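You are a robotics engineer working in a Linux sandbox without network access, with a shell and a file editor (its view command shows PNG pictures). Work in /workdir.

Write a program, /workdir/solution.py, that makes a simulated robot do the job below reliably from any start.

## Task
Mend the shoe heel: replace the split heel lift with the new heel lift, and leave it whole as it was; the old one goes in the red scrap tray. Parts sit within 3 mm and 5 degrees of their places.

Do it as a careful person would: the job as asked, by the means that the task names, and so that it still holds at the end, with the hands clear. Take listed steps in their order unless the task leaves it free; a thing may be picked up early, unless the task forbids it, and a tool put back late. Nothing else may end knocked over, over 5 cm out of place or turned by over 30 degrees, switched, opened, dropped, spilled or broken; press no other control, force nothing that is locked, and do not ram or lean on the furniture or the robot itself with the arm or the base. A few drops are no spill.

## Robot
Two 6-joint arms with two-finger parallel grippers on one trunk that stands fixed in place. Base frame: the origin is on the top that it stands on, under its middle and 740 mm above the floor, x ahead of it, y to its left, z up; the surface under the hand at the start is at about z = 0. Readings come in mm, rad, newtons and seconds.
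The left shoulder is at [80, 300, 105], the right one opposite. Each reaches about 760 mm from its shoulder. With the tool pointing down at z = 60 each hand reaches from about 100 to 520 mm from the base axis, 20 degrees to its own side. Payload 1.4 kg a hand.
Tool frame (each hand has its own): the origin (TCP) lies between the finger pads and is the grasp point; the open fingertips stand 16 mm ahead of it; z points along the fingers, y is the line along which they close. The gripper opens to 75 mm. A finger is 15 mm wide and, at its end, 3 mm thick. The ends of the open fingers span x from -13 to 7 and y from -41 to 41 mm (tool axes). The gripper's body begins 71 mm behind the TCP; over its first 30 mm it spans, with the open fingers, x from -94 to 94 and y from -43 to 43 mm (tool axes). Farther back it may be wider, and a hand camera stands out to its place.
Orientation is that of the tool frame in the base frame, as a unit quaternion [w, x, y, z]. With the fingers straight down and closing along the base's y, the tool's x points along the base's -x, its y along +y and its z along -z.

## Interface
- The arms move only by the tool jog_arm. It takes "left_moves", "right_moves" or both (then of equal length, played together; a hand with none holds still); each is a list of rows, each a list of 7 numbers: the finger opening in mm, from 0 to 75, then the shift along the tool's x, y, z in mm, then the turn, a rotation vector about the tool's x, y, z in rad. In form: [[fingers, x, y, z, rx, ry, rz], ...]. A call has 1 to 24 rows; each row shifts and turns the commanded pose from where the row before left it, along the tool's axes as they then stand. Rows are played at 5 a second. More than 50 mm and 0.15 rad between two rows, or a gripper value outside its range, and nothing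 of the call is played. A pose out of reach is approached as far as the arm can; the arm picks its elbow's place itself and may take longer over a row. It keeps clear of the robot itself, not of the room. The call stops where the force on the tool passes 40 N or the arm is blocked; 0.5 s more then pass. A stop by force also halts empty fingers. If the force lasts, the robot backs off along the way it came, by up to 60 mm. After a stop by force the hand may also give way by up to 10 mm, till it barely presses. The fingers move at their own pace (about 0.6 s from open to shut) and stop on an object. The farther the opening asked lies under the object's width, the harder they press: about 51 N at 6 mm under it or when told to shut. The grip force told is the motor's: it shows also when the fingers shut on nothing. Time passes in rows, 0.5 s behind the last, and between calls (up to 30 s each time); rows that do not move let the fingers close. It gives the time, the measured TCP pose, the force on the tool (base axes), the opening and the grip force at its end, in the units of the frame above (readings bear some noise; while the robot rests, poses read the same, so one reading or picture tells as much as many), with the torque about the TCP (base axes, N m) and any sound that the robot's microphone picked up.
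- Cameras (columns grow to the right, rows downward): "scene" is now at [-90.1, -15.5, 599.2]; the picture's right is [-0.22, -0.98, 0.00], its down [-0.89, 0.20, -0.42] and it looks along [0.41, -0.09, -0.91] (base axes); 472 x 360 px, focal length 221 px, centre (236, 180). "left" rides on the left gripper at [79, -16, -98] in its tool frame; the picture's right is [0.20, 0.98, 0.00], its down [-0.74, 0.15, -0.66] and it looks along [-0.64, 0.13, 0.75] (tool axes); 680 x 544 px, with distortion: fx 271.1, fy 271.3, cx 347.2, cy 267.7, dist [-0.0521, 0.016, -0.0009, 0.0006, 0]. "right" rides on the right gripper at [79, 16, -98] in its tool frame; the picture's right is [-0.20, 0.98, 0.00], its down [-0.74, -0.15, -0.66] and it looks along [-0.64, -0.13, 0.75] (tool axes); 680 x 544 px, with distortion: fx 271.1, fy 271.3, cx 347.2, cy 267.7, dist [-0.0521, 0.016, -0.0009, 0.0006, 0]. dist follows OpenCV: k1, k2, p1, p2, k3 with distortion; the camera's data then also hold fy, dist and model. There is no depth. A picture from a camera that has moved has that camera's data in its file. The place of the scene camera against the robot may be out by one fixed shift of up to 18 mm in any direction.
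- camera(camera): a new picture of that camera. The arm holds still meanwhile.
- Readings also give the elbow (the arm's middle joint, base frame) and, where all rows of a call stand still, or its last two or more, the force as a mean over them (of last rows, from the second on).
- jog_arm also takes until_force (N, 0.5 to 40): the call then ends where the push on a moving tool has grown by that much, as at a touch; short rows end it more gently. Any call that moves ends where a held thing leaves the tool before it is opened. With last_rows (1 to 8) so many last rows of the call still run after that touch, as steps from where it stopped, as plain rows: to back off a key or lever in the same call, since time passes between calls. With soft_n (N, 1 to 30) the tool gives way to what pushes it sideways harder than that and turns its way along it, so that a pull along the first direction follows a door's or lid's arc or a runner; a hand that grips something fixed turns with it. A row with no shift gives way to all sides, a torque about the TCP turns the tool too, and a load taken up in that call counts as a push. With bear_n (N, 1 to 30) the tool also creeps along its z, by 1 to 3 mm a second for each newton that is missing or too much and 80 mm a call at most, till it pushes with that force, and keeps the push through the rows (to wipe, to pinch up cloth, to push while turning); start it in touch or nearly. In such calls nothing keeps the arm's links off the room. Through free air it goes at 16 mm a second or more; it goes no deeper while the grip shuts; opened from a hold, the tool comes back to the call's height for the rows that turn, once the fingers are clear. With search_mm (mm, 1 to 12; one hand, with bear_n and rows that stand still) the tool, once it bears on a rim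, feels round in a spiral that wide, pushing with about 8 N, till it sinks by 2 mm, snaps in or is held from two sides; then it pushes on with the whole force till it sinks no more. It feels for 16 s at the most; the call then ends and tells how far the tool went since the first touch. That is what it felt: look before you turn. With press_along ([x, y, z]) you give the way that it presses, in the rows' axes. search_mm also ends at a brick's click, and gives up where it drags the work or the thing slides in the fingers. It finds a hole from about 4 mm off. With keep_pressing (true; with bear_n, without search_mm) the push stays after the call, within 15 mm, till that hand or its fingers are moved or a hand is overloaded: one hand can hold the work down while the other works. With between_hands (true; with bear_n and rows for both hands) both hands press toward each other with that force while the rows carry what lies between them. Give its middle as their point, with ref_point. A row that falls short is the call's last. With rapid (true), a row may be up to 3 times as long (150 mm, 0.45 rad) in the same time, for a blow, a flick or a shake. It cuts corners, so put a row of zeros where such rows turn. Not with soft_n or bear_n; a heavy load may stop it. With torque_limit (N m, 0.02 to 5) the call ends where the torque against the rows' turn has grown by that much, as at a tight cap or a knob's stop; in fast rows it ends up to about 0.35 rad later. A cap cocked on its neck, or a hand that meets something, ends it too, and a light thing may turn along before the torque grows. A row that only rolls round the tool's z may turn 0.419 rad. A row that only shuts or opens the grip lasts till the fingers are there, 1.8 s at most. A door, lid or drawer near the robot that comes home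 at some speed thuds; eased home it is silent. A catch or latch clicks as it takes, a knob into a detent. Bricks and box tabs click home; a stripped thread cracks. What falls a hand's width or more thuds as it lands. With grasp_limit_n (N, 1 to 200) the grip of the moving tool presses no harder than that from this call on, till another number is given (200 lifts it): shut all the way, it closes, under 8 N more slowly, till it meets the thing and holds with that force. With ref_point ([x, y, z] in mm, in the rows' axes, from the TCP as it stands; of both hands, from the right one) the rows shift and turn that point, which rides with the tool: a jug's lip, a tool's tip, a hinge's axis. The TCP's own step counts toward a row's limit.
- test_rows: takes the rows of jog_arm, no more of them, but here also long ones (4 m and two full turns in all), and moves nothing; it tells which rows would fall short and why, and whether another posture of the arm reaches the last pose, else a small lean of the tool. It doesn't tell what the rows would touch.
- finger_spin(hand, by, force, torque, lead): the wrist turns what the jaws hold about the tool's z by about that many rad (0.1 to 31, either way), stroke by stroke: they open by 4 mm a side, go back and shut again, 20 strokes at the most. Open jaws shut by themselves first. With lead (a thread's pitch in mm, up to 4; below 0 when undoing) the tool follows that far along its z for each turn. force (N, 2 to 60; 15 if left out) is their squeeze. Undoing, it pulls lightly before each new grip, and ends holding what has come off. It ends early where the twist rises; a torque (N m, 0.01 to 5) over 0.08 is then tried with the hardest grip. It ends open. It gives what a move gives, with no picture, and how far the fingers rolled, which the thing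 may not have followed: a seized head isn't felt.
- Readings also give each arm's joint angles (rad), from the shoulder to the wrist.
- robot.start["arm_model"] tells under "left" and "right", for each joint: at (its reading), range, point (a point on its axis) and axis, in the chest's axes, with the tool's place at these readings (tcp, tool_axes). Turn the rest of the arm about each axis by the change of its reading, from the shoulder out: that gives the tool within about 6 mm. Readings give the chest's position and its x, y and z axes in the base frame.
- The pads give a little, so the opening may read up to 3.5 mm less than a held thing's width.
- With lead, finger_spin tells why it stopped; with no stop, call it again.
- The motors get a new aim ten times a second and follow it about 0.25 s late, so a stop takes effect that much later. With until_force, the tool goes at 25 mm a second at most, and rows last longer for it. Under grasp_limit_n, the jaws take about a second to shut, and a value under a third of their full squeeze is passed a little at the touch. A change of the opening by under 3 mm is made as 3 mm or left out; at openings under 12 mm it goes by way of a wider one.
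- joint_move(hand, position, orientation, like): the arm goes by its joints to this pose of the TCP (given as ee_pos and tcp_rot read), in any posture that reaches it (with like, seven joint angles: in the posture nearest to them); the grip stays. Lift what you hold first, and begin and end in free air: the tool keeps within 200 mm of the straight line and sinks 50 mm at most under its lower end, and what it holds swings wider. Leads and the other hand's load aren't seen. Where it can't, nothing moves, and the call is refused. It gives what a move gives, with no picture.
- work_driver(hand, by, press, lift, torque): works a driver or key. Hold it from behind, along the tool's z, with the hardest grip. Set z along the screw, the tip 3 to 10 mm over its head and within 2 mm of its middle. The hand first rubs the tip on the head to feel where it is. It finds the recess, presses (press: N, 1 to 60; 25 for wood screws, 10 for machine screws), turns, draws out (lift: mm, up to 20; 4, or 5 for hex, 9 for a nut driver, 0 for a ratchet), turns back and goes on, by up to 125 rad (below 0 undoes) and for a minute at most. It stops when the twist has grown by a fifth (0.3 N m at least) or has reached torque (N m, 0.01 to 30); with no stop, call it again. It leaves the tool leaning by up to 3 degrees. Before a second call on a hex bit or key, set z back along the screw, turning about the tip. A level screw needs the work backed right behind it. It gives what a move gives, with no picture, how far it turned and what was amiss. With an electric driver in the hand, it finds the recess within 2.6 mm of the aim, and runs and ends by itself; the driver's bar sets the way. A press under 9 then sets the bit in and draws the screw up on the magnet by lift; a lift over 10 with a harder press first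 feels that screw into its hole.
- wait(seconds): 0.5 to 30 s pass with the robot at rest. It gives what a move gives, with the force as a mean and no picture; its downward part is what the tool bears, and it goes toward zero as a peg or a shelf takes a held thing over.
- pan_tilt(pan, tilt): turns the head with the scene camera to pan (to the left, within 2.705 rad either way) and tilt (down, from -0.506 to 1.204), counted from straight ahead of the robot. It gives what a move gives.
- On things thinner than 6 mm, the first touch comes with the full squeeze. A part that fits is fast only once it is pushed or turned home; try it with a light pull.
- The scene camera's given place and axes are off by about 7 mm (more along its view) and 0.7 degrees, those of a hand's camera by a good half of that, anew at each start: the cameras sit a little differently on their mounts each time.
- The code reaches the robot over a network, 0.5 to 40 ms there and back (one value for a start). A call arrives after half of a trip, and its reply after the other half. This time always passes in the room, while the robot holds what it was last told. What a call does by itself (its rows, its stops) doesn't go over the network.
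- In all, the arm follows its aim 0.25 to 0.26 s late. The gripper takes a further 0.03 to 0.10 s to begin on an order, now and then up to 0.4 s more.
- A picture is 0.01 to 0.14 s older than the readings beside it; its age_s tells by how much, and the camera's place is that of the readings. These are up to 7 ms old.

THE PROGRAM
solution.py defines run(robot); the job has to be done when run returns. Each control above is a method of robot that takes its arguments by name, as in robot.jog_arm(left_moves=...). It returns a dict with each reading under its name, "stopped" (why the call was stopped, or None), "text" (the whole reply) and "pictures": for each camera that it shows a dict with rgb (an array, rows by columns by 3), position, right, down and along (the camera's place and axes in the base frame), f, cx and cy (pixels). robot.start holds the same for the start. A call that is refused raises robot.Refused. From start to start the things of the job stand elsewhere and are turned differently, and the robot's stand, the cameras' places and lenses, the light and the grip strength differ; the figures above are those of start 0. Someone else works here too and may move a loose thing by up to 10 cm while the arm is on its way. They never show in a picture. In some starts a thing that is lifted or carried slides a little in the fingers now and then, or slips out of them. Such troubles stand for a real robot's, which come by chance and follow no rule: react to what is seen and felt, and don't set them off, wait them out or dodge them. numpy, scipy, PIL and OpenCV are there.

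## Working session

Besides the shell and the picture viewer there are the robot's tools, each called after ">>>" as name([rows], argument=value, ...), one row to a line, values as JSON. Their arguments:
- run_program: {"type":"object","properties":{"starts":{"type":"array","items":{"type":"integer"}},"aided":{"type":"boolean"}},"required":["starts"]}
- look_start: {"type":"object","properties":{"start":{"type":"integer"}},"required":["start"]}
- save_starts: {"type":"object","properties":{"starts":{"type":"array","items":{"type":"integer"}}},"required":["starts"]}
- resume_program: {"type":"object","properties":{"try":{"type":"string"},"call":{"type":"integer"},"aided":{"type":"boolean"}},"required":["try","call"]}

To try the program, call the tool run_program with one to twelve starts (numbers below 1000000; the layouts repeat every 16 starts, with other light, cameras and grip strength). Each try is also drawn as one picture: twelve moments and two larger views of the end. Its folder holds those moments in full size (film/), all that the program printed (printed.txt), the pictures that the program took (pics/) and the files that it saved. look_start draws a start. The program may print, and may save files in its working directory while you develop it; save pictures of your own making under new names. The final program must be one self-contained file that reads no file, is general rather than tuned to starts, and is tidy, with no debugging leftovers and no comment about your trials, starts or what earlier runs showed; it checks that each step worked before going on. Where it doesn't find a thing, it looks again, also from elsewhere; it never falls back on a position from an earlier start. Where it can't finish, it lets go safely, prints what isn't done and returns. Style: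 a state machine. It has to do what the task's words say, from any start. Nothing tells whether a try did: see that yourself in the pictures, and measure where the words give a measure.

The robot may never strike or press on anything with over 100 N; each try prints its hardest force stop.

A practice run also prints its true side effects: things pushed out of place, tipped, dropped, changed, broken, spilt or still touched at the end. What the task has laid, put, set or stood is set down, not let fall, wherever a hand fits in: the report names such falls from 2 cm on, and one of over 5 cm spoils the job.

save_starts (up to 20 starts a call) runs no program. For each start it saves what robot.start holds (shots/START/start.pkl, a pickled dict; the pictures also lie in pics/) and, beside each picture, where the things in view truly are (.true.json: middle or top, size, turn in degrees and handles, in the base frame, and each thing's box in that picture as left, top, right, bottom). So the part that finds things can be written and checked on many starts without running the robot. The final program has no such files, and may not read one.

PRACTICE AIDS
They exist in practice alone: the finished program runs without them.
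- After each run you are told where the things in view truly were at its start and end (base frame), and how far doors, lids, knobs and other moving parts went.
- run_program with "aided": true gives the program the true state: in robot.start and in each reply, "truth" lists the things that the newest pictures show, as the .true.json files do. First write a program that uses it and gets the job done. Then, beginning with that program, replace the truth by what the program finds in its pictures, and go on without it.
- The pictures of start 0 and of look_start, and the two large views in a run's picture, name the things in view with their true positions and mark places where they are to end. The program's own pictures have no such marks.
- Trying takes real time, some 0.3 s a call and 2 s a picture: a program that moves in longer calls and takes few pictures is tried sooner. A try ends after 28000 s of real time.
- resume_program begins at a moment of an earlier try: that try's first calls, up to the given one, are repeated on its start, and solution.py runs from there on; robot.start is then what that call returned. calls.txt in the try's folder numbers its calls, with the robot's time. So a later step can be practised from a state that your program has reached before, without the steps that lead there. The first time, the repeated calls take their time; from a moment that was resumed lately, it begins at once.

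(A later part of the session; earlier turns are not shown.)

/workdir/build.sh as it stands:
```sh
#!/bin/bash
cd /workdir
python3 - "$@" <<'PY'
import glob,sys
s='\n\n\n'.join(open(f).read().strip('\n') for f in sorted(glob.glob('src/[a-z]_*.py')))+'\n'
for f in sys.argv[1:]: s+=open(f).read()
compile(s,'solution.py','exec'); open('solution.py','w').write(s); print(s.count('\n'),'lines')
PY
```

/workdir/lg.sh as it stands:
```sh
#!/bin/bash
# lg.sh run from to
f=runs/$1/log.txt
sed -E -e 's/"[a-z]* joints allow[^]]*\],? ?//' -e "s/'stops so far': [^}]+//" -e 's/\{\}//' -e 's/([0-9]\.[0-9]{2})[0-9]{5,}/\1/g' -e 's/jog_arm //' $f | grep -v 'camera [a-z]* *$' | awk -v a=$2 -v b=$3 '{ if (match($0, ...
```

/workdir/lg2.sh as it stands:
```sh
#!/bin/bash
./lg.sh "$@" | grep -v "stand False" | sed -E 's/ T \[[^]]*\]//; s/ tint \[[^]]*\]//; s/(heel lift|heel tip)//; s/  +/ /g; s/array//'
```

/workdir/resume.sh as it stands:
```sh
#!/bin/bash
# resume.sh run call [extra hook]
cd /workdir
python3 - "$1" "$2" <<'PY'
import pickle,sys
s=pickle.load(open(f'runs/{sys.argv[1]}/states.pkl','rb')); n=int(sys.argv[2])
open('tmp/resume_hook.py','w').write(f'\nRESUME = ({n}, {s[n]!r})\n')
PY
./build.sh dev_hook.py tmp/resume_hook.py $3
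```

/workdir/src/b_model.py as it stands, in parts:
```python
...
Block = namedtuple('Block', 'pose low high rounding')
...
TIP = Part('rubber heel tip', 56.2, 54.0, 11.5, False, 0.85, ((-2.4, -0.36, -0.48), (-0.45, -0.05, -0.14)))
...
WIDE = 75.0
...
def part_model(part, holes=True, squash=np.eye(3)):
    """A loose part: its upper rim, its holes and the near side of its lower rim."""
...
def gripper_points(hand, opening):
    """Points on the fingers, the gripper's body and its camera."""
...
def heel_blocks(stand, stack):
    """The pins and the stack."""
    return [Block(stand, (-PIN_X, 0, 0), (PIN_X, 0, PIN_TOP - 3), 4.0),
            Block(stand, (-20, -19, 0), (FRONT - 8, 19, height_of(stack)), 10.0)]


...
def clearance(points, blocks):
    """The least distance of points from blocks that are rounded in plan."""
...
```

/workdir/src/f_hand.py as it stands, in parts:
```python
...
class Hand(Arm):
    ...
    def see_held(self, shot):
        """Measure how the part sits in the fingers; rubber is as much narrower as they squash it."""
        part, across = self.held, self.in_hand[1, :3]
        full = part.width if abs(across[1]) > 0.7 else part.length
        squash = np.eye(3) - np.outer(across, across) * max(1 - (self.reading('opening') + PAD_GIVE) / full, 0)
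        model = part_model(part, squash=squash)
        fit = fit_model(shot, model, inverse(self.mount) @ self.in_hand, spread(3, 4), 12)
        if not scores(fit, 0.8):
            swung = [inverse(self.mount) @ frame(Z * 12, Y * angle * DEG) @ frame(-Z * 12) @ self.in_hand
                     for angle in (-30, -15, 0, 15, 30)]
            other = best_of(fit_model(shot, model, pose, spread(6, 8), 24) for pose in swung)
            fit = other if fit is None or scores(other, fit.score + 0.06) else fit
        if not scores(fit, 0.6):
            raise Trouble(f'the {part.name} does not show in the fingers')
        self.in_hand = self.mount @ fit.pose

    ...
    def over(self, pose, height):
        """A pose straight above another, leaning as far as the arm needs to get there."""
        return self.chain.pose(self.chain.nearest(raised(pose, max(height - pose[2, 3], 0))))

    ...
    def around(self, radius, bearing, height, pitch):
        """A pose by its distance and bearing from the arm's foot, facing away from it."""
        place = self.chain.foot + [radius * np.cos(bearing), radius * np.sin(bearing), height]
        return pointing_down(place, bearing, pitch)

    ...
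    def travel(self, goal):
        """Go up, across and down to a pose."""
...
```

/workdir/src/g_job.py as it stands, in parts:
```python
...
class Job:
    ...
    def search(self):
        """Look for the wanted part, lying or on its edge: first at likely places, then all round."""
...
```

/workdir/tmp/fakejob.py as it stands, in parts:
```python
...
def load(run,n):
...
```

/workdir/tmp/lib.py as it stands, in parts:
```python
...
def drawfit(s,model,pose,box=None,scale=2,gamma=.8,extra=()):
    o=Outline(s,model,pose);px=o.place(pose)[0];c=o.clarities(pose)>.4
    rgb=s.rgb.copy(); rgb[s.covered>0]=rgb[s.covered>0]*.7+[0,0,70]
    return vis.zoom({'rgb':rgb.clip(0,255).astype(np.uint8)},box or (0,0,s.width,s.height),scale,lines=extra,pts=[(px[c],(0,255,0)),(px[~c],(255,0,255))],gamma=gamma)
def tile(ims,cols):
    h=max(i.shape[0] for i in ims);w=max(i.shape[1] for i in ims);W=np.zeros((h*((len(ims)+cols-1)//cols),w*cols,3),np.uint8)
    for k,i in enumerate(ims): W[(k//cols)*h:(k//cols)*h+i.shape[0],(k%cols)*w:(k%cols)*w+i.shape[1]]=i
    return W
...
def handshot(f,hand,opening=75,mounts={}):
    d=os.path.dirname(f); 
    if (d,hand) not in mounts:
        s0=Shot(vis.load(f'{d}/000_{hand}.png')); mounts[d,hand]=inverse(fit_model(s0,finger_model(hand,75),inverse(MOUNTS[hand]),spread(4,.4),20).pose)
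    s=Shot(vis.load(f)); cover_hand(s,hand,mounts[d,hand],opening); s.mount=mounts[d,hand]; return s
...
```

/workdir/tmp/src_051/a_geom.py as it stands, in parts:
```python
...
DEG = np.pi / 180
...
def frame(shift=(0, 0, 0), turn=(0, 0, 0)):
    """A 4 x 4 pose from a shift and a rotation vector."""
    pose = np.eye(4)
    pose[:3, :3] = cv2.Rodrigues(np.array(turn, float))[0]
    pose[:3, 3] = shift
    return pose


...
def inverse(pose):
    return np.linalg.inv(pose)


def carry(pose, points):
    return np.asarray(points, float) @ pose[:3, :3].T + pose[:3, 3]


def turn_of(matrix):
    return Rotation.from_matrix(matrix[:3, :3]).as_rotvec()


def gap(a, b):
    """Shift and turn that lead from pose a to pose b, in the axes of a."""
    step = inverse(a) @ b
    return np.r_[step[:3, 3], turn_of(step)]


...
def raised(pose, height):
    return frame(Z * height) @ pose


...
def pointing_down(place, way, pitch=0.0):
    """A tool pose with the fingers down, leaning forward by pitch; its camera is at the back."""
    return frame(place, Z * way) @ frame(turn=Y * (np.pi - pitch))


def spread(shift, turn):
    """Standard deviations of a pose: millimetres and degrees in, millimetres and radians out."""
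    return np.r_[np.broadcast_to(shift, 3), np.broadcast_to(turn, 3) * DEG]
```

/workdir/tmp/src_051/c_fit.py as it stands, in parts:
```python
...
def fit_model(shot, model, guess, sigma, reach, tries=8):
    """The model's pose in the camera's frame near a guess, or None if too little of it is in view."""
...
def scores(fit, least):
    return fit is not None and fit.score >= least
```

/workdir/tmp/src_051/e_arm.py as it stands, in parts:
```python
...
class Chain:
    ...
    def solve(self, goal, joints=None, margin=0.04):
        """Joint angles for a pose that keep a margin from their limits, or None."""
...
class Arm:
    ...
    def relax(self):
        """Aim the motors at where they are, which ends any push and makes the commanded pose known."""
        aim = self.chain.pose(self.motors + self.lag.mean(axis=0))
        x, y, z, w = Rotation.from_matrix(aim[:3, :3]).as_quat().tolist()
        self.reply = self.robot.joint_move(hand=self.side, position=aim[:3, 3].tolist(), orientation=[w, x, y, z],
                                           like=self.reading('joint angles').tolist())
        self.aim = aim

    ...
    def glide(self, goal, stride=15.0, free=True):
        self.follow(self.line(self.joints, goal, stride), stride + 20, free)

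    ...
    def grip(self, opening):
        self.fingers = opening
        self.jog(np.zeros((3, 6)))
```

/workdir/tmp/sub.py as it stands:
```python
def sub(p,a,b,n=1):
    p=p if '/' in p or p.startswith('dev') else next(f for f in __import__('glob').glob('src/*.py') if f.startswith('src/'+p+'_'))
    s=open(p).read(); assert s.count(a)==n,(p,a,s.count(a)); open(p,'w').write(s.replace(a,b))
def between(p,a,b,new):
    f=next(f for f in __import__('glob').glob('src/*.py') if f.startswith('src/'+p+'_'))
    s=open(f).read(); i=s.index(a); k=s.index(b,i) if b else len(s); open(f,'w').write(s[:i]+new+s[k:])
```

```bash
cd /workdir && ./lg2.sh 054_start185 278 384 | grep -v -E '^ #[0-9]+ [0-9.]+ (left|joint_move)' | sed -E 's/off \[[^]]*\]//; s/stand True//'
```

```text
== pick_up rubber t=421.2 #278
  0.87/162 [267.9 25.3 102. ] -89.5  
 inspect rubber [272. 21.8 126.9] left
 sighted 0.95/73 0.54/59 0.95/73 0.77/73 0.70/49 0.71/42 [(0.95, [274.0, 20.0, 128.0], 12), (0.71, [124.0, -61.0, 124.0], 7), (0.7, [129.0, -102.0, 128.0], 5)]
 tracked rubber 1 [274. 20.2 128.5]
 grips left [(22.6, 12, 0, 25), (22.1, 12, 0, 30), (7.4, 6, 90, 30)]
 grips right [(11.0, 15, 90, 25), (10.5, 15, 90, 30), (4.6, 5, 180, 20), (4.0, 5, 180, 25)]
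 part rubber 0.94/67 (([270.8, 19.9, 130. ]), -90, 12, [-1.29, -0.20, -0.31])
 part rubber 0.90/68 (([269.6, 18.7, 130.3]), -90, 12, [-1.52, -0.20, -0.33])
 approach err [1.5 0.1 1.2]
 part rubber 0.89/68 (([271.2, 18.9, 131. ]), -90, 12, [-1.65, -0.20, -0.31])
 held rubber 0.79/68 0.77/64 0.76/68 0.79/68 0.67/68 0.71/68 tips [ 5. -0.5 5.4] rot [ -0.2 -26. -0.7]
== put_on rubber t=434.2 #289
 held rubber 0.82/68 tips [5.8 0. 4.9] rot [ 1.1 -26.4 1.8]
  0.92/133 [266.7 22.9 102.5] -90.0  held@stand [-2.2 -0.9 74.7] [-0.5 0.2 -2.6]
 held rubber 0.81/68 tips [6.2 0.1 4.6] rot [ 0.9 -26.7 1.8]
  0.92/133 [266.6 22.8 102.4] -90.0  held@stand [-2.8 -0.9 75. ] [-0.3 0.4 -2.5]
 approach err [ 0.2 1.6 -1.1]
 held rubber 0.78/68 0.78/66 0.87/67 0.79/68 0.79/68 0.70/68 tips [8.7 0.2 6.8] rot [ -0.1 -15.1 -0.3]
  0.89/95 [267.8 23.7 102.4] -89.7  held@stand [-1. -1.1 28.6] [ 0.4 -11.2 1.9]
 approach err [-1.4 -0.8 0.4]
 held rubber 0.81/67 tips [8.9 0.1 6.8] rot [ -0.2 -15.1 -0.5]
  0.95/124 [267.1 23.9 102.5] -90.1  held@stand [ 1.9 -0.4 33.8] [-0.1 -0.7 0.3]
 push (12, 1.5) 5.8 lag [ 0. 4. 27. -30. -0. -2.]
  0.95/121 [267.1 24.4 102.4] -89.8  held@stand [ 2.5 0. 27.7] [ 0.2 -1. 0.2]
  0.91/116 [267.3 23.7 103. ] -89.8  held@stand [ 4.7 0.9 26.4] [ 2.5 -6.2 -0.4]
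 !! Trouble('the rubber missed the pins') 
== recover rubber t=461.9 #301
== put_on rubber t=464.5 #303
 held rubber 0.73/67 0.62/61 0.73/67 0.73/67 0.92/68 0.71/67 tips [ 5.8 -0.6 4.9] rot [ -0.3 -26.4 -0.5]
  0.93/142 [266.8 24.9 101.9] -90.2  held@stand [ 2.3 2.3 73.9] [ 0.1 11.6 -0.1]
 held rubber 0.89/68 tips [ 5.2 -0.5 5.3] rot [ -0.3 -26.1 -0.5]
  0.94/142 [266.8 24.9 102. ] -90.1  held@stand [ 2.9 2.2 73.3] [ 0.2 11.3 -0.1]
 approach err [-0.8 -1. -0.9]
 held rubber 0.81/68 tips [7.3 0. 4.2] rot [ 1.3 -26.7 1.8]
  0.91/119 [267.9 22.9 102.5] -89.9  held@stand [-2.5 -1.8 33.3] [-1. 1.2 -2.8]
 approach err [ 0.1 -0.2 -0.2]
 held rubber 0.77/68 0.81/65 0.81/67 0.77/68 0.65/68 0.70/68 tips [ 6.3 -0.4 4.7] rot [ 0.7 -26.5 0.9]
  0.88/113 [267.3 23. 102.4] -89.9  held@stand [ 2. 1.4 32.8] [ 0.4 -0.1 0.7]
 approach err [-0.1 0.9 -1.1]
 held rubber 0.81/67 tips [ 5.5 -0.4 5.3] rot [ -0.6 -25.8 -1.1]
  0.90/114 [267.5 23.6 102.2] -89.8  held@stand [ 1.1 -0.3 32. ] [ 0.5 -0.4 2.2]
 approach err [0.3 0.2 0.1]
 held rubber 0.77/68 0.76/65 0.89/67 0.77/68 0.68/68 0.64/68 tips [14.4 0.4 2.9] rot [ -1.8 -17.6 -2.7]
  0.90/95 [267.4 23.7 102.3] -89.8  held@stand [-7.6 -0.5 33.8] [ 0.5 -8.2 1.7]
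 approach err [-0.6 -0.4 -1.3]
 held rubber 0.83/67 tips [12.7 -0.6 3.9] rot [ -2. -17.3 -2.5]
  0.94/121 [267.2 24.3 102.2] -89.9  held@stand [ 3.6 0.9 31.2] [-0.1 -0.6 0.1]
 approach err [ 1.4 -0.2 -0.4]
 held rubber 0.81/67 tips [11.5 -0.6 4.8] rot [ -1.9 -16.5 -2.4]
  0.94/124 [267.4 24.4 102.8] -89.9  held@stand [ 2.4 1.5 31.4] [ 0.1 -0.8 0.1]
 push (12, 1.5) 9.1 lag [ -2. 3. 35. -35. -0. -4.]
  0.94/124 [267.3 23.7 102.1] -89.8  held@stand [ 2.6 1.7 29.2] [ 0.7 -1.5 0.1]
  0.90/117 [267.2 23.6 102.7] -89.9  held@stand [ 4.1 2.3 28.2] [ 2.3 -4.9 -0.4]
 !! Trouble('the rubber missed the pins') 
== recover rubber t=500.1 #323
== put_on rubber t=502.7 #325
 held rubber 0.77/67 0.65/62 0.64/65 0.77/67 0.89/68 0.61/67 tips [ 4.5 -0.5 5.7] rot [ 0.3 -25.7 -0.1]
  0.93/153 [266.5 24.3 102.3] -90.1  held@stand [ 5.2 2. 72.4] [-1.3 9.1 -2.8]
 held rubber 0.90/68 tips [ 4.8 -0.6 5.5] rot [ -0.2 -26. -0.3]
  0.93/151 [266.6 24.4 102.3] -90.1  held@stand [ 4.9 2.1 72.8] [-0.9 9.4 -2.6]
 approach err [-1.1 0.5 0.9]
 held rubber 0.77/68 0.86/61 0.86/67 0.77/68 0.66/68 0.61/68 tips [9.9 0.7 5.9] rot [ -0.3 -15.8 -0.7]
  0.90/102 [267.3 23. 102.7] -89.8  held@stand [-4.9 -2.8 31.8] [ 0.3 -10.4 0. ]
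 approach err [-0.6 -0.7 2. ]
 held rubber 0.82/67 tips [9.5 0.2 6.3] rot [ -0.1 -15.3 -0.2]
  0.95/125 [267.6 24.1 102.5] -89.9  held@stand [ 3.2 -0.1 35.2] [-0.3 -1. -0.7]
 approach err [ 1.2 0.7 -1.7]
 held rubber 0.88/67 tips [ 9.9 -0.2 6. ] rot [ -1.3 -15.8 -1.9]
  0.95/121 [266.9 24.3 103.1] -89.9  held@stand [-0.2 2.3 31.6] [1. 0.7 2.2]
 approach err [-0.6 0.6 -1.4]
 held rubber 0.82/67 tips [10.8 -0.2 5.3] rot [ -1.5 -16.2 -2.5]
  0.94/120 [267.3 24.2 102.3] -89.9  held@stand [-1. -0.7 33.7] [0.3 0.6 0.6]
 approach err [-0.2 1.6 0.4]
 held rubber 0.80/67 tips [10.7 -0.4 5.4] rot [ -1.9 -16.1 -2.6]
  0.94/123 [267.2 24.3 102.9] -89.9  held@stand [-0.6 0.3 33.3] [0.5 0.1 0. ]
 push (12, 1.5) 7.2 lag [ -1. 1. 29. -36. -1. -2.]
  0.91/121 [266.9 23.9 102.3] -89.9  held@stand [-0.4 0.8 29.1] [ 0.8 -0.2 0. ]
  0.91/119 [267.3 23.5 102.2] -89.9  held@stand [ 1.8 1.7 28. ] [ 2.9 -5.3 -0.5]
 !! Trouble('the rubber missed the pins') 
== recover rubber t=535.6 #343
== put_on rubber t=538.1 #345
 held rubber 0.77/67 0.70/61 0.76/67 0.77/67 0.90/68 0.65/68 tips [ 4.8 -0.5 5.5] rot [ -0. -26. -0.2]
  0.93/152 [266.5 25. 102.3] -90.1  held@stand [ 5.1 2.4 73.1] [-1.3 10. -2.4]
 held rubber 0.90/68 tips [ 4.7 -0.5 5.5] rot [ -0. -25.9 -0.3]
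  0.94/153 [266.5 25. 102.2] -90.1  held@stand [ 5.2 2.4 73.1] [-1.3 10. -2.3]
 approach err [-0.4 -0.8 2. ]
 held rubber 0.75/68 0.79/65 0.82/67 0.79/68 0.79/68 0.64/68 tips [10.5 -0.6 5.6] rot [ -2.1 -15.9 -2.9]
  0.90/100 [267.5 23.4 102.6] -89.9  held@stand [-4.7 -1.2 33.3] [ 1.7 -9.9 2.6]
 approach err [ 0.8 -2.2 3.1]
 held rubber 0.82/67 tips [10.3 -0.3 5.7] rot [ -1.8 -16. -2.5]
  0.93/125 [266.8 24.6 102.4] -90.0  held@stand [ 4.7 1.5 36.6] [-0.1 -0.7 -0.3]
 approach err [ 0.3 -0.2 -1.2]
 held rubber 0.84/67 tips [10.6 -0.4 5.3] rot [ -2.4 -16.4 -3.2]
  0.93/123 [267.1 23.6 102.4] -90.1  held@stand [-0.4 0.3 32.8] [0.3 0.7 1.1]
 push (12, 1.5) 7.8 lag [ -3. 9. 29. -27. -1. -1.]
  0.94/122 [266.8 23.5 101.7] -90.0  held@stand [ 0.7 1.1 29.3] [ 1.1 -0.2 1. ]
  0.92/119 [266.9 23.6 102. ] -90.0  held@stand [ 2.5 1.8 28.1] [ 2.8 -4.8 0.6]
 !! Trouble('the rubber missed the pins') 
== recover rubber t=566.6 #359
== put_on rubber t=569.1 #361
 held rubber 0.76/67 0.63/61 0.74/67 0.76/67 0.88/68 0.69/68 tips [ 5. -0.5 5.4] rot [ -0.1 -26. -0.3]
  0.92/153 [266.2 24.6 102. ] -90.3  held@stand [ 4. 0.6 73.1] [-1.6 9.7 -2.8]
 held rubber 0.91/68 tips [ 4.9 -0.4 5.4] rot [ 0.1 -26. -0.3]
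  0.93/153 [266.2 24.6 102. ] -90.3  held@stand [ 4.1 0.5 73.1] [-1.8 9.7 -2.9]
 approach err [-0.7 0.2 -1.4]
 held rubber 0.83/68 tips [ 4.9 -0.6 5.5] rot [ -0.4 -25.7 -0.6]
  0.91/118 [268. 23.6 102.3] -89.8  held@stand [-0.6 -1.9 31.8] [ 0.3 0.2 -0.1]
 approach err [ 1. -0.5 0.2]
 held rubber 0.79/68 0.81/65 0.87/67 0.79/68 0.68/68 0.69/68 tips [ 9.3 -0.6 6.5] rot [ -1.5 -15. -1.7]
  0.90/105 [267.4 23.1 102.3] -89.9  held@stand [-2.3 1.8 31. ] [ 0.9 -10.6 1.5]
 approach err [-0.5 -0.4 0.6]
 held rubber 0.82/67 tips [11.3 -0.5 5. ] rot [ -2. -16.3 -2.6]
  0.95/121 [267.8 23.9 102.4] -89.9  held@stand [ 0.2 -0.9 35.8] [0.1 0.7 0.9]
 approach err [ 1.2 0.5 -1.4]
 held rubber 0.82/67 tips [11.2 -0.6 5. ] rot [ -2.2 -16.3 -2.9]
  0.94/122 [266.7 24.2 102.8] -90.0  held@stand [ 0.5 2.6 31.6] [0. 0.1 0.4]
 approach err [ 1. 1.5 -0.5]
 held rubber 0.80/67 0.84/59 0.73/66 0.81/67 0.89/68 0.61/68 tips [ 5.3 -0.5 5.3] rot [ 0. -25.9 -0.2]
  0.93/127 [267.1 24.3 102.4] -89.9  held@stand [ 4.4 1. 34.1] [-1.3 9.8 -3. ]
 approach err [-0.7 -1.4 0.1]
 held rubber 0.80/68 0.82/65 0.83/67 0.80/68 0.79/68 0.71/68 tips [ 5.1 -0.7 5.4] rot [ 0.1 -25.9 -0.1]
  0.90/118 [267.5 23.1 102.4] -89.8  held@stand [ 1.2 -0.5 33.5] [ 0.1 -0. -0.3]
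 push (12, 1.5) 3.0 lag [ -3. -2. 23. -24. -2. -2.]
  0.90/114 [267.3 22.8 102.3] -89.8  held@stand [ 1.7 -0.2 24.6] [ 0.4 -0.2 -0.4]
 push (np.float64(8.61),) 8.0 lag [ -1. 2. 37. -39. -0. -0.]
  0.90/112 [267.6 22.5 101.7] -89.8  held@stand [ 1.8 -0.1 24.6] [ 0.7 -0.6 -0.3]
  0.91/147 [267.1 24.5 103. ] -89.5  
 part rubber 0.92/68 (([267. , 23.8, 126.6]), -90, 1, [-1.44, -0.20, -0.31])
== press_home t=592.0 #384
```

```bash
cd /workdir && grep -n -A1 -E '#(29[0-9]|30[0-9]|31[0-9]) camera' runs/054_start185/log.txt | grep -v '^--' | cut -c1-150 | paste - - | cut -c1-200 && cat > tmp/t.py <<'EOF'
exec(open('tmp/lib.py').read())
run='054_start185'
fs=sorted([f for f in glob.glob(f'runs/{run}/pics/*.png') if not os.path.basename(f).startswith('000')],key=lambda f:int(os.path.basename(f).split('_')[0]))
seq=[int(l.split()[0][1:]) for l in open(f'runs/{run}/log.txt') if ' camera ' in l and l.strip().startswith('#')]
lp=dict(zip(seq[::-1],fs[::-1]))
def inhand(tips,rot):
    g=frame(turn=np.array(rot)*DEG)@pointing_down((0,0,0),0); g[:3,3]=np.array(tips)-g[:3,2]*16
    return inverse(g)
right=inhand([5,-.5,5.4],[0,-26,-.3]); wrong=inhand([9.3,.1,6.3],[-.1,-15.2,-.4])
ims=[]
for n in (291,294,296,306,308,314):
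    if n not in lp: continue
    s=handshot(lp[n],'left',53); s.covered[:]=0
    for g in (right,wrong):
        ft=fit_model(s,part_model(TIP),inverse(s.mount)@g,spread(3,4),12)
        ih=s.mount@ft.pose
        print(n,round(ft.score,2),carry(inverse(ih),Z*16),turn_of(inverse(ih)@inverse(pointing_down((0,0,0),0)))/DEG)
        if n in (294,306,314): ims.append(drawfit(s,part_model(TIP),ft.pose,(260,140,430,310),3,.5))
cv2.imwrite('tmp/m.png',tile(ims[::2]+ims[1::2],3)[...,::-1])
EOF
python3 - < tmp/t.py
```

```text
538:   #291 camera left 	539-      held rubber heel tip 0.82/68 tips [5.8 0.  4.9] rot [  1.1 -26.4   1.8] tint [-1.69, -0.19, -0.31]
541:   #292 camera left 	542-      held rubber heel tip 0.81/68 tips [6.2 0.1 4.6] rot [  0.9 -26.7   1.8] tint [-1.68, -0.2, -0.31]
546:   #294 camera left 	547-      held rubber heel tip 0.78/68 0.78/66 0.87/67 0.79/68 0.79/68 0.70/68 tips [8.7 0.2 6.8] rot [ -0.1 -15.1  -0.3] tint [-1.76, -0.18, -0.29]
551:   #296 camera left 	552-      held rubber heel tip 0.81/67 tips [8.9 0.1 6.8] rot [ -0.2 -15.1  -0.5] tint [-1.97, -0.15, -0.27]
556:   #298 camera left 	557-      stand True 0.95/121 [267.1  24.4 102.4] -89.8 off [ 0.  -0.1 -0.3 -1.8  3.1 -0.2] held@stand [ 2.5  0.  27.7] [ 0.2 -1.   0.2]
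560:   #301 camera left 	561-      stand True 0.91/116 [267.3  23.7 103. ] -89.8 off [ 0.  -0.1 -0.3 -1.8  3.1 -0.2] held@stand [ 4.7  0.9 26.4] [ 2.5 -6.2 -0.4]
568:   #305 camera left 	569-      held rubber heel tip 0.73/67 0.62/61 0.73/67 0.73/67 0.92/68 0.71/67 tips [ 5.8 -0.6  4.9] rot [ -0.3 -26.4  -0.5] tint [-1.96, -0.16, -0.26
571:   #306 camera left 	572-      held rubber heel tip 0.89/68 tips [ 5.2 -0.5  5.3] rot [ -0.3 -26.1  -0.5] tint [-1.95, -0.16, -0.27]
576:   #308 camera left 	577-      held rubber heel tip 0.81/68 tips [7.3 0.  4.2] rot [  1.3 -26.7   1.8] tint [-1.67, -0.19, -0.3]
581:   #310 camera left 	582-      held rubber heel tip 0.77/68 0.81/65 0.81/67 0.77/68 0.65/68 0.70/68 tips [ 6.3 -0.4  4.7] rot [  0.7 -26.5   0.9] tint [-1.7, -0.2, -0.3]
586:   #312 camera left 	587-      held rubber heel tip 0.81/67 tips [ 5.5 -0.4  5.3] rot [ -0.6 -25.8  -1.1] tint [-1.7, -0.19, -0.3]
591:   #314 camera left 	592-      held rubber heel tip 0.77/68 0.76/65 0.89/67 0.77/68 0.68/68 0.64/68 tips [14.4  0.4  2.9] rot [ -1.8 -17.6  -2.7] tint [-1.74, -0.18, -0.29
596:   #316 camera left 	597-      held rubber heel tip 0.83/67 tips [12.7 -0.6  3.9] rot [ -2.  -17.3  -2.5] tint [-1.89, -0.15, -0.27]
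601:   #318 camera left 	602-      held rubber heel tip 0.81/67 tips [11.5 -0.6  4.8] rot [ -1.9 -16.5  -2.4] tint [-1.93, -0.16, -0.26]
291 0.82 [5.75 0.   4.86] [  1.12 -26.41   1.86]
291 0.77 [11.44 -0.52  4.85] [ -1.85 -16.66  -2.56]
294 0.78 [ 5.12 -0.61  5.39] [ -0.15 -25.96  -0.67]
294 0.87 [8.84 0.19 6.72] [ -0.01 -15.2   -0.25]
296 0.86 [ 5.35 -0.53  5.27] [ -0.1  -25.91  -0.49]
296 0.81 [9.06 0.02 6.64] [ -0.36 -15.2   -0.75]
306 0.89 [ 5.13 -0.5   5.32] [ -0.33 -26.08  -0.54]
306 0.73 [8.94 0.13 6.69] [ -0.38 -15.24  -0.57]
308 0.82 [7.23 0.   4.22] [  1.33 -26.74   1.78]
308 0.87 [9.64 0.51 6.18] [  0.12 -15.34  -0.2 ]
314 0.77 [ 4.35 -0.68  5.92] [ -0.53 -25.18  -0.63]
314 0.83 [9.63 0.44 6.2 ] [  0.05 -15.3   -0.26]
```

View /workdir/tmp/m.png

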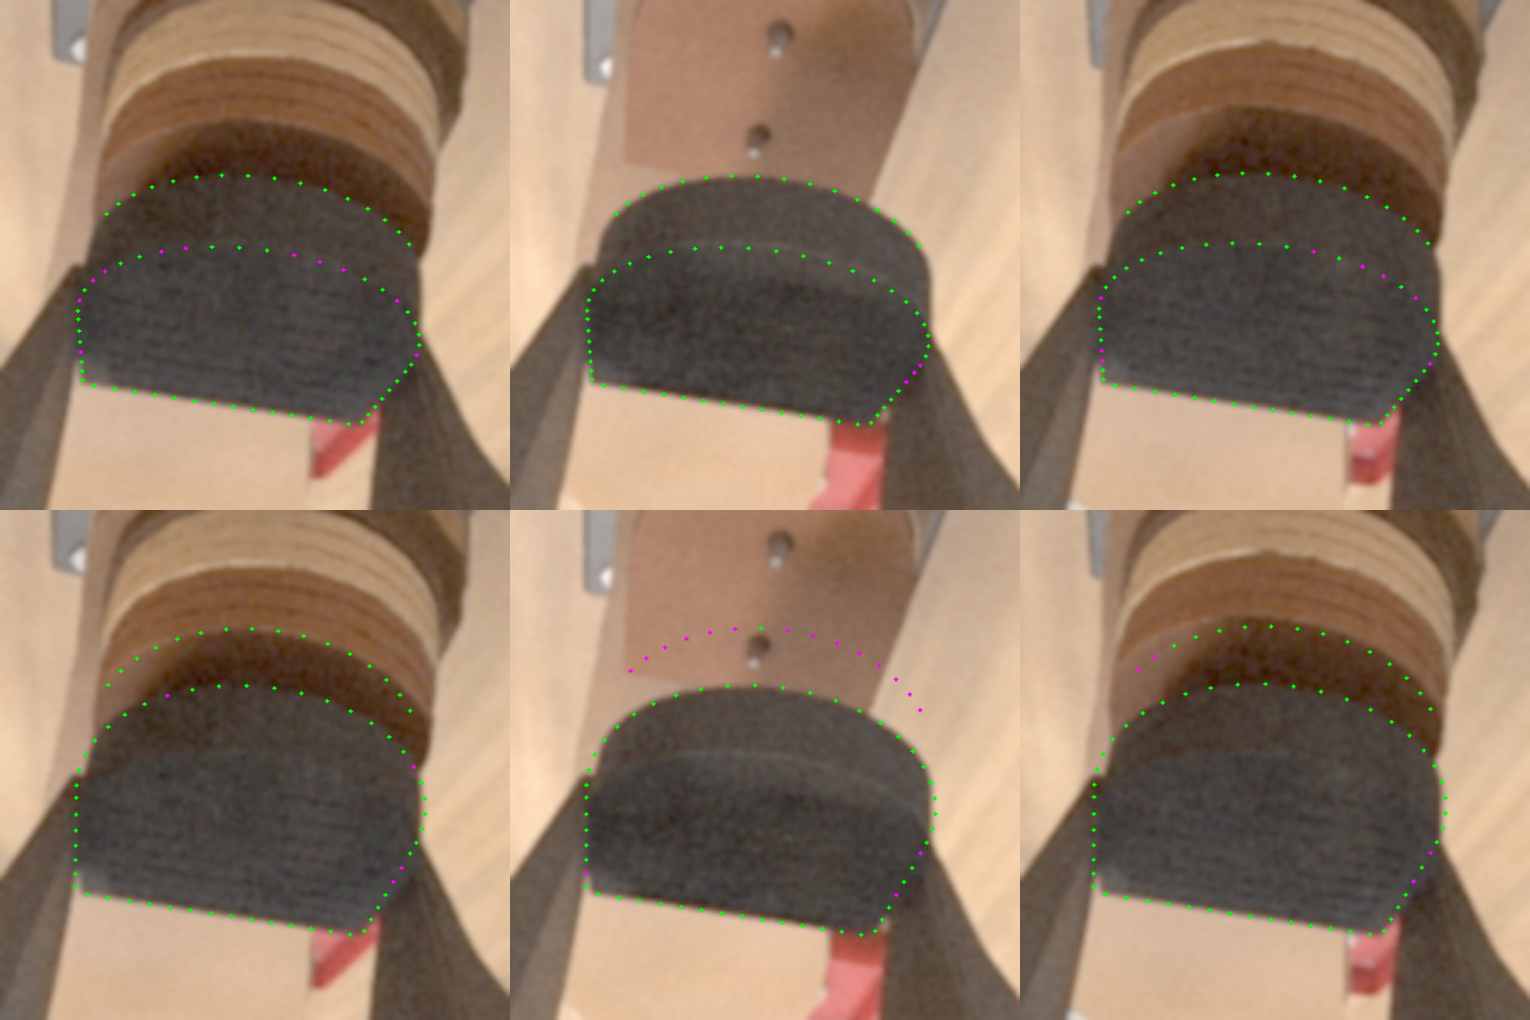

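```bash
cd /workdir && cat > tmp/t.py <<'EOF'
import glob,re,numpy as np,collections
np.set_printoptions(precision=2,suppress=True,linewidth=170)
num=lambda s:[float(x) for x in re.findall(r'-?\d+\.?\d*',s)]
R=collections.defaultdict(list)
for f in sorted(glob.glob('runs/0[2-5]*/log.txt')):
    if int(f[5:8])<27: continue
    blocks=re.split(r'\n(?=== )',open(f).read())
    for b,nxt in zip(blocks,blocks[1:]):
        if not b.startswith('== put_on') or 'DROP' in b: continue
        part=b.split()[2]; i=b.find('push (12')
        if i<0: continue
        h=[(m.group(1).split(),num(m.group(2)),num(m.group(3))) for m in re.finditer(r'held \w+ heel \w+ (.*?) tips \[(.*?)\] rot \[(.*?)\]',b[:i])]
        post=re.findall(r'held@stand \[([^\]]*)\] \[([^\]]*)\]',b[i:])
        if len(h)<3 or not post: continue
        d=np.array(h[-1][1])-h[1][1]; dr=np.array(h[-1][2])-h[1][2]
        good='!!' not in b and num(post[-1][0])[2]<26
        sc=[float(x[0][0].split('/')[0]) for x in h]
        if np.abs(d).max()>1.6 or np.abs(dr).max()>2 or any(len(x[0])>1 for x in h[2:]) and False: print(f[5:-8],part,good,'d',d,dr,sc,[len(x[0]) for x in h])
        elif good: R[part].append(np.r_[num(post[-1][0]),num(post[-1][0])+d,sc[1],min(sc[2:]),d])
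for p,v in R.items():
    v=np.array(v); print(p,len(v),'mean',v.mean(0),'\n      std',v.std(0),'min score',v[:,6].min(),np.percentile(v[:,7],[0,5,25]))
EOF
python3 - < tmp/t.py
```

```text
036_start148 rubber False d [2.4 0.  0.8] [-1.9 11.1 -1.6] [0.8, 0.79, 0.81, 0.81, 0.8, 0.87, 0.87] [6, 6, 1, 1, 6, 1, 1]
036_start148 rubber True d [2.  0.2 0.9] [-0.1 10.9 -0.1] [0.8, 0.79, 0.85, 0.79, 0.85, 0.86] [1, 6, 1, 6, 1, 1]
050_start170 rubber True d [ 1.4 -0.1 -1.6] [-0.3 -2.1 -0.1] [0.87, 0.87, 0.87, 0.83, 0.87] [1, 1, 1, 1, 1]
050_start175 rubber True d [1.4 0.3 2.6] [-0.7 12.6 -0.9] [0.81, 0.81, 0.78, 0.84, 0.86, 0.85] [1, 1, 6, 1, 1, 1]
054_start184 rubber False d [ 4.1 -0.1  0. ] [-2.   9.5 -1.9] [0.83, 0.79, 0.79, 0.86, 0.88, 0.88, 0.89] [1, 6, 6, 1, 1, 1, 1]
054_start185 rubber False d [2.7 0.  2.2] [-1.1 11.6 -2.3] [0.82, 0.81, 0.78, 0.81] [1, 1, 6, 1]
054_start185 rubber False d [ 6.3 -0.1 -0.5] [-1.6  9.6 -1.9] [0.73, 0.89, 0.81, 0.77, 0.81, 0.77, 0.83, 0.81] [6, 1, 1, 6, 1, 6, 1, 1]
054_start185 rubber False d [ 5.9  0.2 -0.1] [-1.7  9.9 -2.3] [0.77, 0.9, 0.77, 0.82, 0.88, 0.82, 0.8] [6, 1, 6, 1, 1, 1, 1]
054_start185 rubber False d [ 5.9  0.1 -0.2] [-2.4  9.5 -2.9] [0.77, 0.9, 0.75, 0.82, 0.84] [6, 1, 6, 1, 1]
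new 100 mean [ 0.67  0.11  0.23  1.02  0.2  -0.04  0.92  0.93  0.35  0.09 -0.27] 
      std [0.43 0.38 0.37 0.43 0.38 0.37 0.02 0.02 0.26 0.1  0.2 ] min score 0.86 [0.88 0.91 0.93]
sound 99 mean [ 1.21  0.31 11.36  1.45  0.33 11.19  0.91  0.89  0.24  0.02 -0.18] 
      std [0.44 0.46 0.46 0.49 0.46 0.42 0.02 0.02 0.23 0.09 0.2 ] min score 0.83 [0.83 0.85 0.88]
rubber 94 mean [ 1.31  0.36 24.29  1.69  0.42 24.04  0.87  0.87  0.37  0.06 -0.26] 
      std [0.42 0.37 0.63 0.55 0.4  0.69 0.04 0.03 0.44 0.11 0.46] min score 0.79 [0.79 0.82 0.84]
```

```bash
cd /workdir && cat > tmp/t.py <<'EOF'
exec(open('tmp/sub.py').read())
sub('f','''        """Measure how the part sits in the fingers; rubber is as much narrower as they squash it."""
''','''        """Measure how the part sits in the fingers; rubber is as much narrower as they squash it.

        Close over the heel, the rim of the lift below can pass for the part's own, so the last pose counts for more.
        """
''')
sub('f','''        fit = fit_model(shot, model, inverse(self.mount) @ self.in_hand, spread(3, 4), 12)
        if not scores(fit, 0.8):
''','''        close = clearance(carry(self.tool, self.in_hand[:3, 3]), heel_blocks(self.stand, self.world.stack)) < 20
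        fit = fit_model(shot, model, inverse(self.mount) @ self.in_hand, spread(3, 2.5 if close else 4), 12)
        if not scores(fit, 0.68 if close else 0.84):
''')
EOF
python3 - < tmp/t.py
cat > tmp/exp.py <<'EOF'

def FIRST(job):
    hand = job.left; rng = np.random.default_rng(1)
    hand.relax(); hand.grip(WIDE)
    hand.glide(hand.over(hand.tool, 150))
    out = []
    pts = gripper_points('left', WIDE); foot = [Block(frame(hand.chain.foot), (0, 0, 0), (0, 0, 160), 55.0)]
    while len(out) < 260:
        b = rng.uniform(-70, 70) * DEG; r = rng.uniform(90, 230)
        place = hand.chain.foot + [r * np.cos(b), r * np.sin(b), 18]
        turn = rng.uniform(-120, 120) * DEG; pitch = rng.choice([-20, -10, 0, 10, 20, 30]) * DEG
        pose = pointing_down(place, b + turn, pitch)
        j = hand.chain.solve(pose)
        if j is None or hand.chain.solve(raised(pose, 40)) is None: continue
        room = clearance(carry(pose, pts) + np.arange(0, 130, 15)[:, None, None] * Z, foot)
        if not 0 < room < 70: continue
        js = np.linspace(hand.motors, j, 21); ps = [hand.aim] + [hand.chain.pose(x) for x in js[1:]]
        rows = [[75.0, *map(float, gap(a, c))] for a, c in zip(ps, ps[1:])]
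        try: text = job.robot.r.test_rows(left_moves=rows)['text']
        except Exception as e: text = 'EXC ' + str(e)
        out.append((pose, j, r, b, turn, pitch, room, text))
    _pk.dump(out, open('reach.pkl', 'wb'))
    for k, n in Counter(_re.sub(r'-?\d+\.?\d*', 'N', o[-1])[:260] for o in out).most_common(8): print(n, k)
EOF
./resume.sh 054_start209 161 tmp/exp.py; sed -n 160,166p runs/054_start209/calls.txt
```

```text
1906 lines
160 259.9 s jog_arm
161 261.8 s jog_arm
162 266.4 s jog_arm
163 266.4 s camera
164 272.9 s jog_arm
165 272.9 s camera
166 274.6 s jog_arm
```

>>> resume_program(try="054_start209", call=161, aided=true)

```text
start 209: the program ran to its end; ended at 278 s after 263 calls; force stops 0; side effects: none; picture: runs/055_start209/film.png
truly, at the start (base frame, mm): new heel lift middle [216.0, 308.0, 6.0], turned 168.0 degrees; sound heel lift middle [250.0, 171.0, 120.0], turned -90.0 degrees; rubber heel tip middle [250.0, 170.0, 132.0], turned -90.0 degrees; split heel lift middle [250.0, 171.0, 108.0], turned -90.0 degrees; red scrap tray top [320.0, -200.0, 4.0], turned -90.0 degrees; red scrap tray middle [320.0, -200.0, 15.0], turned -90.0 degrees; mended loafer middle [578.0, -287.0, 44.0], turned -82.0 degrees; lift board middle [310.0, 400.0, 8.0], turned -90.0 degrees; narrow heel lift middle [312.0, 450.0, 22.0], turned 0.0 degrees; leaflet middle [520.0, 474.0, 133.0], turned -100.0 degrees; mended loafer middle [682.0, -273.0, 44.0], turned -82.0 degrees
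truly, at the end (base frame, mm): new heel lift middle [166.0, 197.0, 11.0], turned 25.0 degrees; sound heel lift middle [87.0, 588.0, 6.0], turned 83.0 degrees; rubber heel tip middle [177.0, 549.0, 6.0], turned 64.0 degrees; split heel lift middle [327.0, -203.0, 10.0], turned -161.0 degrees; red scrap tray top [320.0, -200.0, 4.0], turned -90.0 degrees; lift board middle [310.0, 400.0, 8.0], turned -90.0 degrees; narrow heel lift middle [312.0, 450.0, 22.0], turned 0.0 degrees; red scrap tray middle [320.0, -200.0, 15.0], turned -90.0 degrees
124 every row is in reach
20 left hand would fall short: row N, N, N, N, N, N, N, N, N, N (row N: the arm would meet the robot's body; short by N mm and N rad; another posture of the arm reaches the last pose)
16 left hand would fall short: row N, N, N, N, N, N, N, N, N, N, N (row N: the arm would meet the robot's body; short by N mm and N rad; another posture of the arm reaches the last pose)
12 left hand would fall short: row N, N, N, N, N, N, N, N, N, N, N, N (row N: the arm would meet the robot's body; short by N mm and N rad; another posture of the arm reaches the last pose)
11 left hand would fall short: row N, N, N, N, N, N, N, N, N (row N: the arm would meet the robot's body; short by N mm and N rad; another posture of the arm reaches the last pose)
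8 left hand would fall short: row N, N, N, N, N, N, N, N (row N: the arm would meet the robot's body; short by N mm and N rad; another posture of the arm reaches the last pose)
7 left hand would fall short: row N, N, N, N, N, N, N, N, N, N, N, N, N (row N: the arm would meet the robot's body; short by N mm and N rad; another posture of the arm reaches the last pose)
6 left hand would fall short: row N, N, N, N, N, N (row N: the arm would meet the robot's body; short by N mm and N rad; no clear posture reaches the last pose from here; it does with the tool turned by [N, N, N] rad about the base axes)
```

```bash
cd /workdir && cat > tmp/t.py <<'EOF'
exec(open('tmp/lib.py').read())
import re
out=pickle.load(open('runs/055_start209/reach.pkl','rb'))
rows=[]
for pose,j,r,b,turn,pitch,room,text in out:
    ok=text.startswith('every'); m=re.search(r'row ([\d, ]+) \(row (\d+): (.*?);',text)
    rs=[int(x) for x in m.group(1).split(',')] if m else []
    rows.append((ok,r,b/DEG,turn/DEG,pitch/DEG,room,rs[0] if rs else 0,rs[-1] if rs else 0,*(j/DEG)))
    if m and 'body' not in m.group(3): print(text[:200])
rows=np.array(rows,float)
np.set_printoptions(precision=0)
print(rows[rows[:,0]==0][np.argsort(-rows[rows[:,0]==0][:,5])][:40])
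for lo in range(0,70,10):
    s=rows[(rows[:,5]>=lo)&(rows[:,5]<lo+10)]; print(lo,len(s),s[:,0].mean().round(2),(s[:,7]==20).mean().round(2))
print(out[3][-1]); 
EOF
python3 - < tmp/t.py
```

```text
[[   0.  187.  -40.  -89.   10.   70.   10.   20.   44.  -14.  141.   52.   80.  -84.]
 [   0.  186.  -10.  -82.  -10.   69.   12.   20.   30.   -6.  138.   53.   99.  -62.]
 [   0.  193.  -53.  -75.   30.   69.   11.   20.   39.  -14.  142.   51.   60.  -88.]
 [   0.  192.  -60. -106.    0.   68.    9.   20.   73.  -14.  142.   52.   90.  -93.]
 [   0.  191.   21. -104.  -10.   68.    9.   20.    1.  -12.  143.   50.  100.  -82.]
 [   0.  190.  -31.  -68.   10.   68.   12.   20.   35.  -14.  140.   49.   81.  -64.]
 [   0.  189.   35.  -76.   10.   67.   11.   20.  -31.  -14.  141.   50.   81.  -71.]
 [   0.  189.  -55.  -71.   10.   67.   12.   20.   59.  -14.  140.   49.   81.  -67.]
 [   0.  182.    6.  -92.   10.   65.   10.   20.   -2.  -16.  142.   54.   80.  -88.]
 [   0.  183.   59.  -81.    0.   64.   11.   20.  -46.  -12.  140.   52.   90.  -69.]
 [   0.  182.  -69.  -80.   20.   62.   10.   20.   65.  -17.  142.   52.   70.  -85.]
 [   0.  199.   35. -116.  -20.   62.    8.   20.   -6.  -12.  147.   46.  110.  -86.]
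 [   0.  176.   69.  -80.  -20.   62.   12.   20.  -42.    0.  137.   55.  106.  -52.]
 [   0.  174.  -57.  -58.    0.   59.   13.   20.   68.  -10.  139.   51.   90.  -47.]
 [   0.  183.  -11. -105.   10.   59.    9.   20.   16.  -16.  142.   56.   80. -101.]
 [   0.  184.  -22.  -70.   20.   59.   11.   20.   17.  -18.  144.   49.   71.  -74.]
 [   0.  174.   -6.  -96.   30.   56.    9.   20.   -8.  -11.  140.   62.   62. -113.]
 [   0.  178.  -45.  -73.   20.   54.   11.   20.   40.  -19.  144.   51.   70.  -77.]
 [   0.  182.   42. -110.    0.   53.    9.   20.  -28.  -18.  144.   53.   90.  -96.]
 [   0.  173.    8.  -81.   30.   53.   10.   20.  -23.  -17.  144.   56.   60.  -97.]
 [   0.  170.    8.  -88.    0.   53.   10.   20.    7.  -16.  144.   53.   90.  -74.]
 [   0.  160.    6.  -70.  -20.   52.   13.   20.   20.    0.  137.   57.  104.  -43.]
 [   0.  196.  -48.  -45.   30.   51.   13.   20.   37.  -25.  150.   37.   66.  -52.]
 [   0.  171.  -15. -100.  -20.   51.   10.   20.   47.   -9.  145.   52.  108.  -66.]
 [   0.  171.   17. -103.   10.   50.    9.   20.  -13.  -19.  144.   56.   80.  -98.]
 [   0.  223.   20.  -36.   30.   50.   14.   20.  -29.  -20.  148.   30.   70.  -40.]
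 [   0.  165.  -15.  -82.  -20.   50.   11.   20.   44.   -3.  140.   55.  106.  -52.]
 [   0.  176.   67.  -69.   30.   48.   10.   20.  -82.  -21.  146.   51.   60.  -83.]
 [   0.  164.   38.  -84.  -20.   48.   11.   20.   -8.   -4.  140.   55.  106.  -53.]
 [   0.  186.   31. -118.   10.   47.    9.   20.  -27.  -15.  141.   58.   81. -115.]
 [   0.  169.    4.  -68.   10.   47.   11.   20.    1.  -19.  144.   51.   81.  -64.]
 [   0.  158.  -59.  -69.  -10.   46.   12.   20.   79.   -8.  140.   55.   98.  -48.]
 [   0.  164.   44.  100.  -20.   43.   20.   20.  -78.  -11.  146.   53.   72.   66.]
 [   0.  163.   22.  -81.   20.   43.   10.   20.  -28.  -22.  146.   55.   70.  -86.]
 [   0.  190.  -24.  -43.   30.   43.   12.   20.   13.  -27.  151.   38.   66.  -50.]
 [   0.  177.  -17. -115.  -20.   43.    8.   20.   50.  -16.  150.   49.  110.  -81.]
 [   0.  157.  -39.  -62.    0.   42.   12.   20.   51.  -15.  143.   52.   90.  -50.]
 [   0.  166.  -22.  -73.   20.   42.   10.   20.   17.  -22.  146.   52.   70.  -77.]
 [   0.  175.   49.  114.  -10.   42.   20.   20.  -74.  -20.  148.   52.   80.   90.]
 [   0.  182.   24. -119.  -20.   42.    8.   20.    8.  -17.  150.   48.  110.  -86.]]
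0 45 0.16 0.84
10 31 0.48 0.52
20 49 0.53 0.47
30 29 0.34 0.66
40 39 0.64 0.36
50 33 0.61 0.39
60 34 0.62 0.38
every row is in reach
```

```bash
cd /workdir && cat > tmp/exp.py <<'EOF'

def FIRST(job):
    hand = job.left; rng = np.random.default_rng(1)
    hand.relax(); hand.grip(WIDE)
    hand.travel(hand.around(300, 0, 185, 15 * DEG))
    out = []
    while len(out) < 200:
        b = rng.uniform(-60, 60) * DEG; z = rng.choice([18, 18, 60, 110, 160])
        turn = rng.uniform(-120, 120) * DEG; pitch = rng.choice([-20, -10, 0, 10, 20, 30]) * DEG
        poses = [pointing_down(hand.chain.foot + [r * np.cos(b), r * np.sin(b), z], b + turn, pitch) for r in np.arange(260, 80, -10)]
        js = []
        for p in poses:
            j = hand.chain.solve(p, js[-1] if js else None)
            if j is None: break
            js.append(j)
        if len(js) < 4: continue
        ps = [hand.aim] + [hand.chain.pose(x) for x in list(np.linspace(hand.motors, js[0], 7)[1:-1]) + js]
        rows = [[75.0, *map(float, gap(a, c))] for a, c in zip(ps, ps[1:])]
        try: text = job.robot.r.test_rows(left_moves=rows)['text']
        except Exception as e: text = 'EXC ' + str(e)
        out.append((ps[6:], js, b, z, turn, pitch, text))
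    _pk.dump(out, open('reach.pkl', 'wb'))
    for k, n in Counter(_re.sub(r'(, N)+', '', _re.sub(r'-?\d+\.?\d*', 'N', o[-1]))[:100] for o in out).most_common(8): print(n, k)
EOF
./resume.sh 054_start209 161 tmp/exp.py
```

```text
1906 lines
```

>>> resume_program(try="054_start209", call=161, aided=true)

```text
start 209: the program ran to its end; ended at 279 s after 203 calls; force stops 0; side effects: none; picture: runs/056_start209/film.png
truly, at the start (base frame, mm): new heel lift middle [216.0, 308.0, 6.0], turned 168.0 degrees; sound heel lift middle [250.0, 171.0, 120.0], turned -90.0 degrees; rubber heel tip middle [250.0, 170.0, 132.0], turned -90.0 degrees; split heel lift middle [250.0, 171.0, 108.0], turned -90.0 degrees; red scrap tray top [320.0, -200.0, 4.0], turned -90.0 degrees; red scrap tray middle [320.0, -200.0, 15.0], turned -90.0 degrees; mended loafer middle [578.0, -287.0, 44.0], turned -82.0 degrees; lift board middle [310.0, 400.0, 8.0], turned -90.0 degrees; narrow heel lift middle [312.0, 450.0, 22.0], turned 0.0 degrees; leaflet middle [520.0, 474.0, 133.0], turned -100.0 degrees; mended loafer middle [682.0, -273.0, 44.0], turned -82.0 degrees
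truly, at the end (base frame, mm): new heel lift middle [166.0, 197.0, 11.0], turned 25.0 degrees; sound heel lift middle [87.0, 588.0, 6.0], turned 83.0 degrees; rubber heel tip middle [177.0, 549.0, 6.0], turned 64.0 degrees; split heel lift middle [327.0, -203.0, 10.0], turned -161.0 degrees; red scrap tray top [320.0, -200.0, 4.0], turned -90.0 degrees; lift board middle [310.0, 400.0, 8.0], turned -90.0 degrees; narrow heel lift middle [312.0, 450.0, 22.0], turned 0.0 degrees; leaflet middle [520.0, 474.0, 133.0], turned -100.0 degrees
136 left hand would fall short: row N (row N: the arm would meet the robot's body; short by N mm and N r
64 every row is in reach
```

```bash
cd /workdir && cat > tmp/t.py <<'EOF'
exec(open('tmp/lib.py').read())
import re
out=pickle.load(open('runs/056_start209/reach.pkl','rb'))
pts=gripper_points('left',WIDE); foot=frame([80,300,0])
blk=[Block(foot,(0,0,0),(0,0,160),55.)]
rows=[]; samples=[]
for ps,js,b,z,turn,pitch,text in out:
    m=re.search(r'row ([\d, ]+) \(row (\d+)',text)
    k=int(m.group(2))-6 if m else len(js)
    if k<0: print('early',text[:100]); continue
    samples+=[(p,j,i<k) for i,(p,j) in enumerate(zip(ps,js)) if i<=k]
    if m:
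        P=carry(ps[k],pts); d=np.hypot(*(P[:,:2]-[80,300]).T)
        rows.append((260-10*k,b/DEG,z,turn/DEG,pitch/DEG,clearance(P,blk),*(js[k]/DEG),*pts[d.argmin()],P[d.argmin(),2]))
pickle.dump(samples,open('tmp/reach.pkl','wb'))
rows=np.array(rows); np.set_printoptions(precision=0)
print(rows[np.argsort(rows[:,3])][::2])
EOF
python3 - < tmp/t.py
```

```text
[[130.  46.  18. ... -62. -54.  60.]
 [130.  18.  18. ... -62. -71.  99.]
 [160. -39.  18. ... -62. -71.  89.]
 ...
 [130. -57.  60. ...  62. -71. 114.]
 [130. -12.  18. ...  62. -54.  72.]
 [130. -26.  60. ...  62. -71. 131.]]
```

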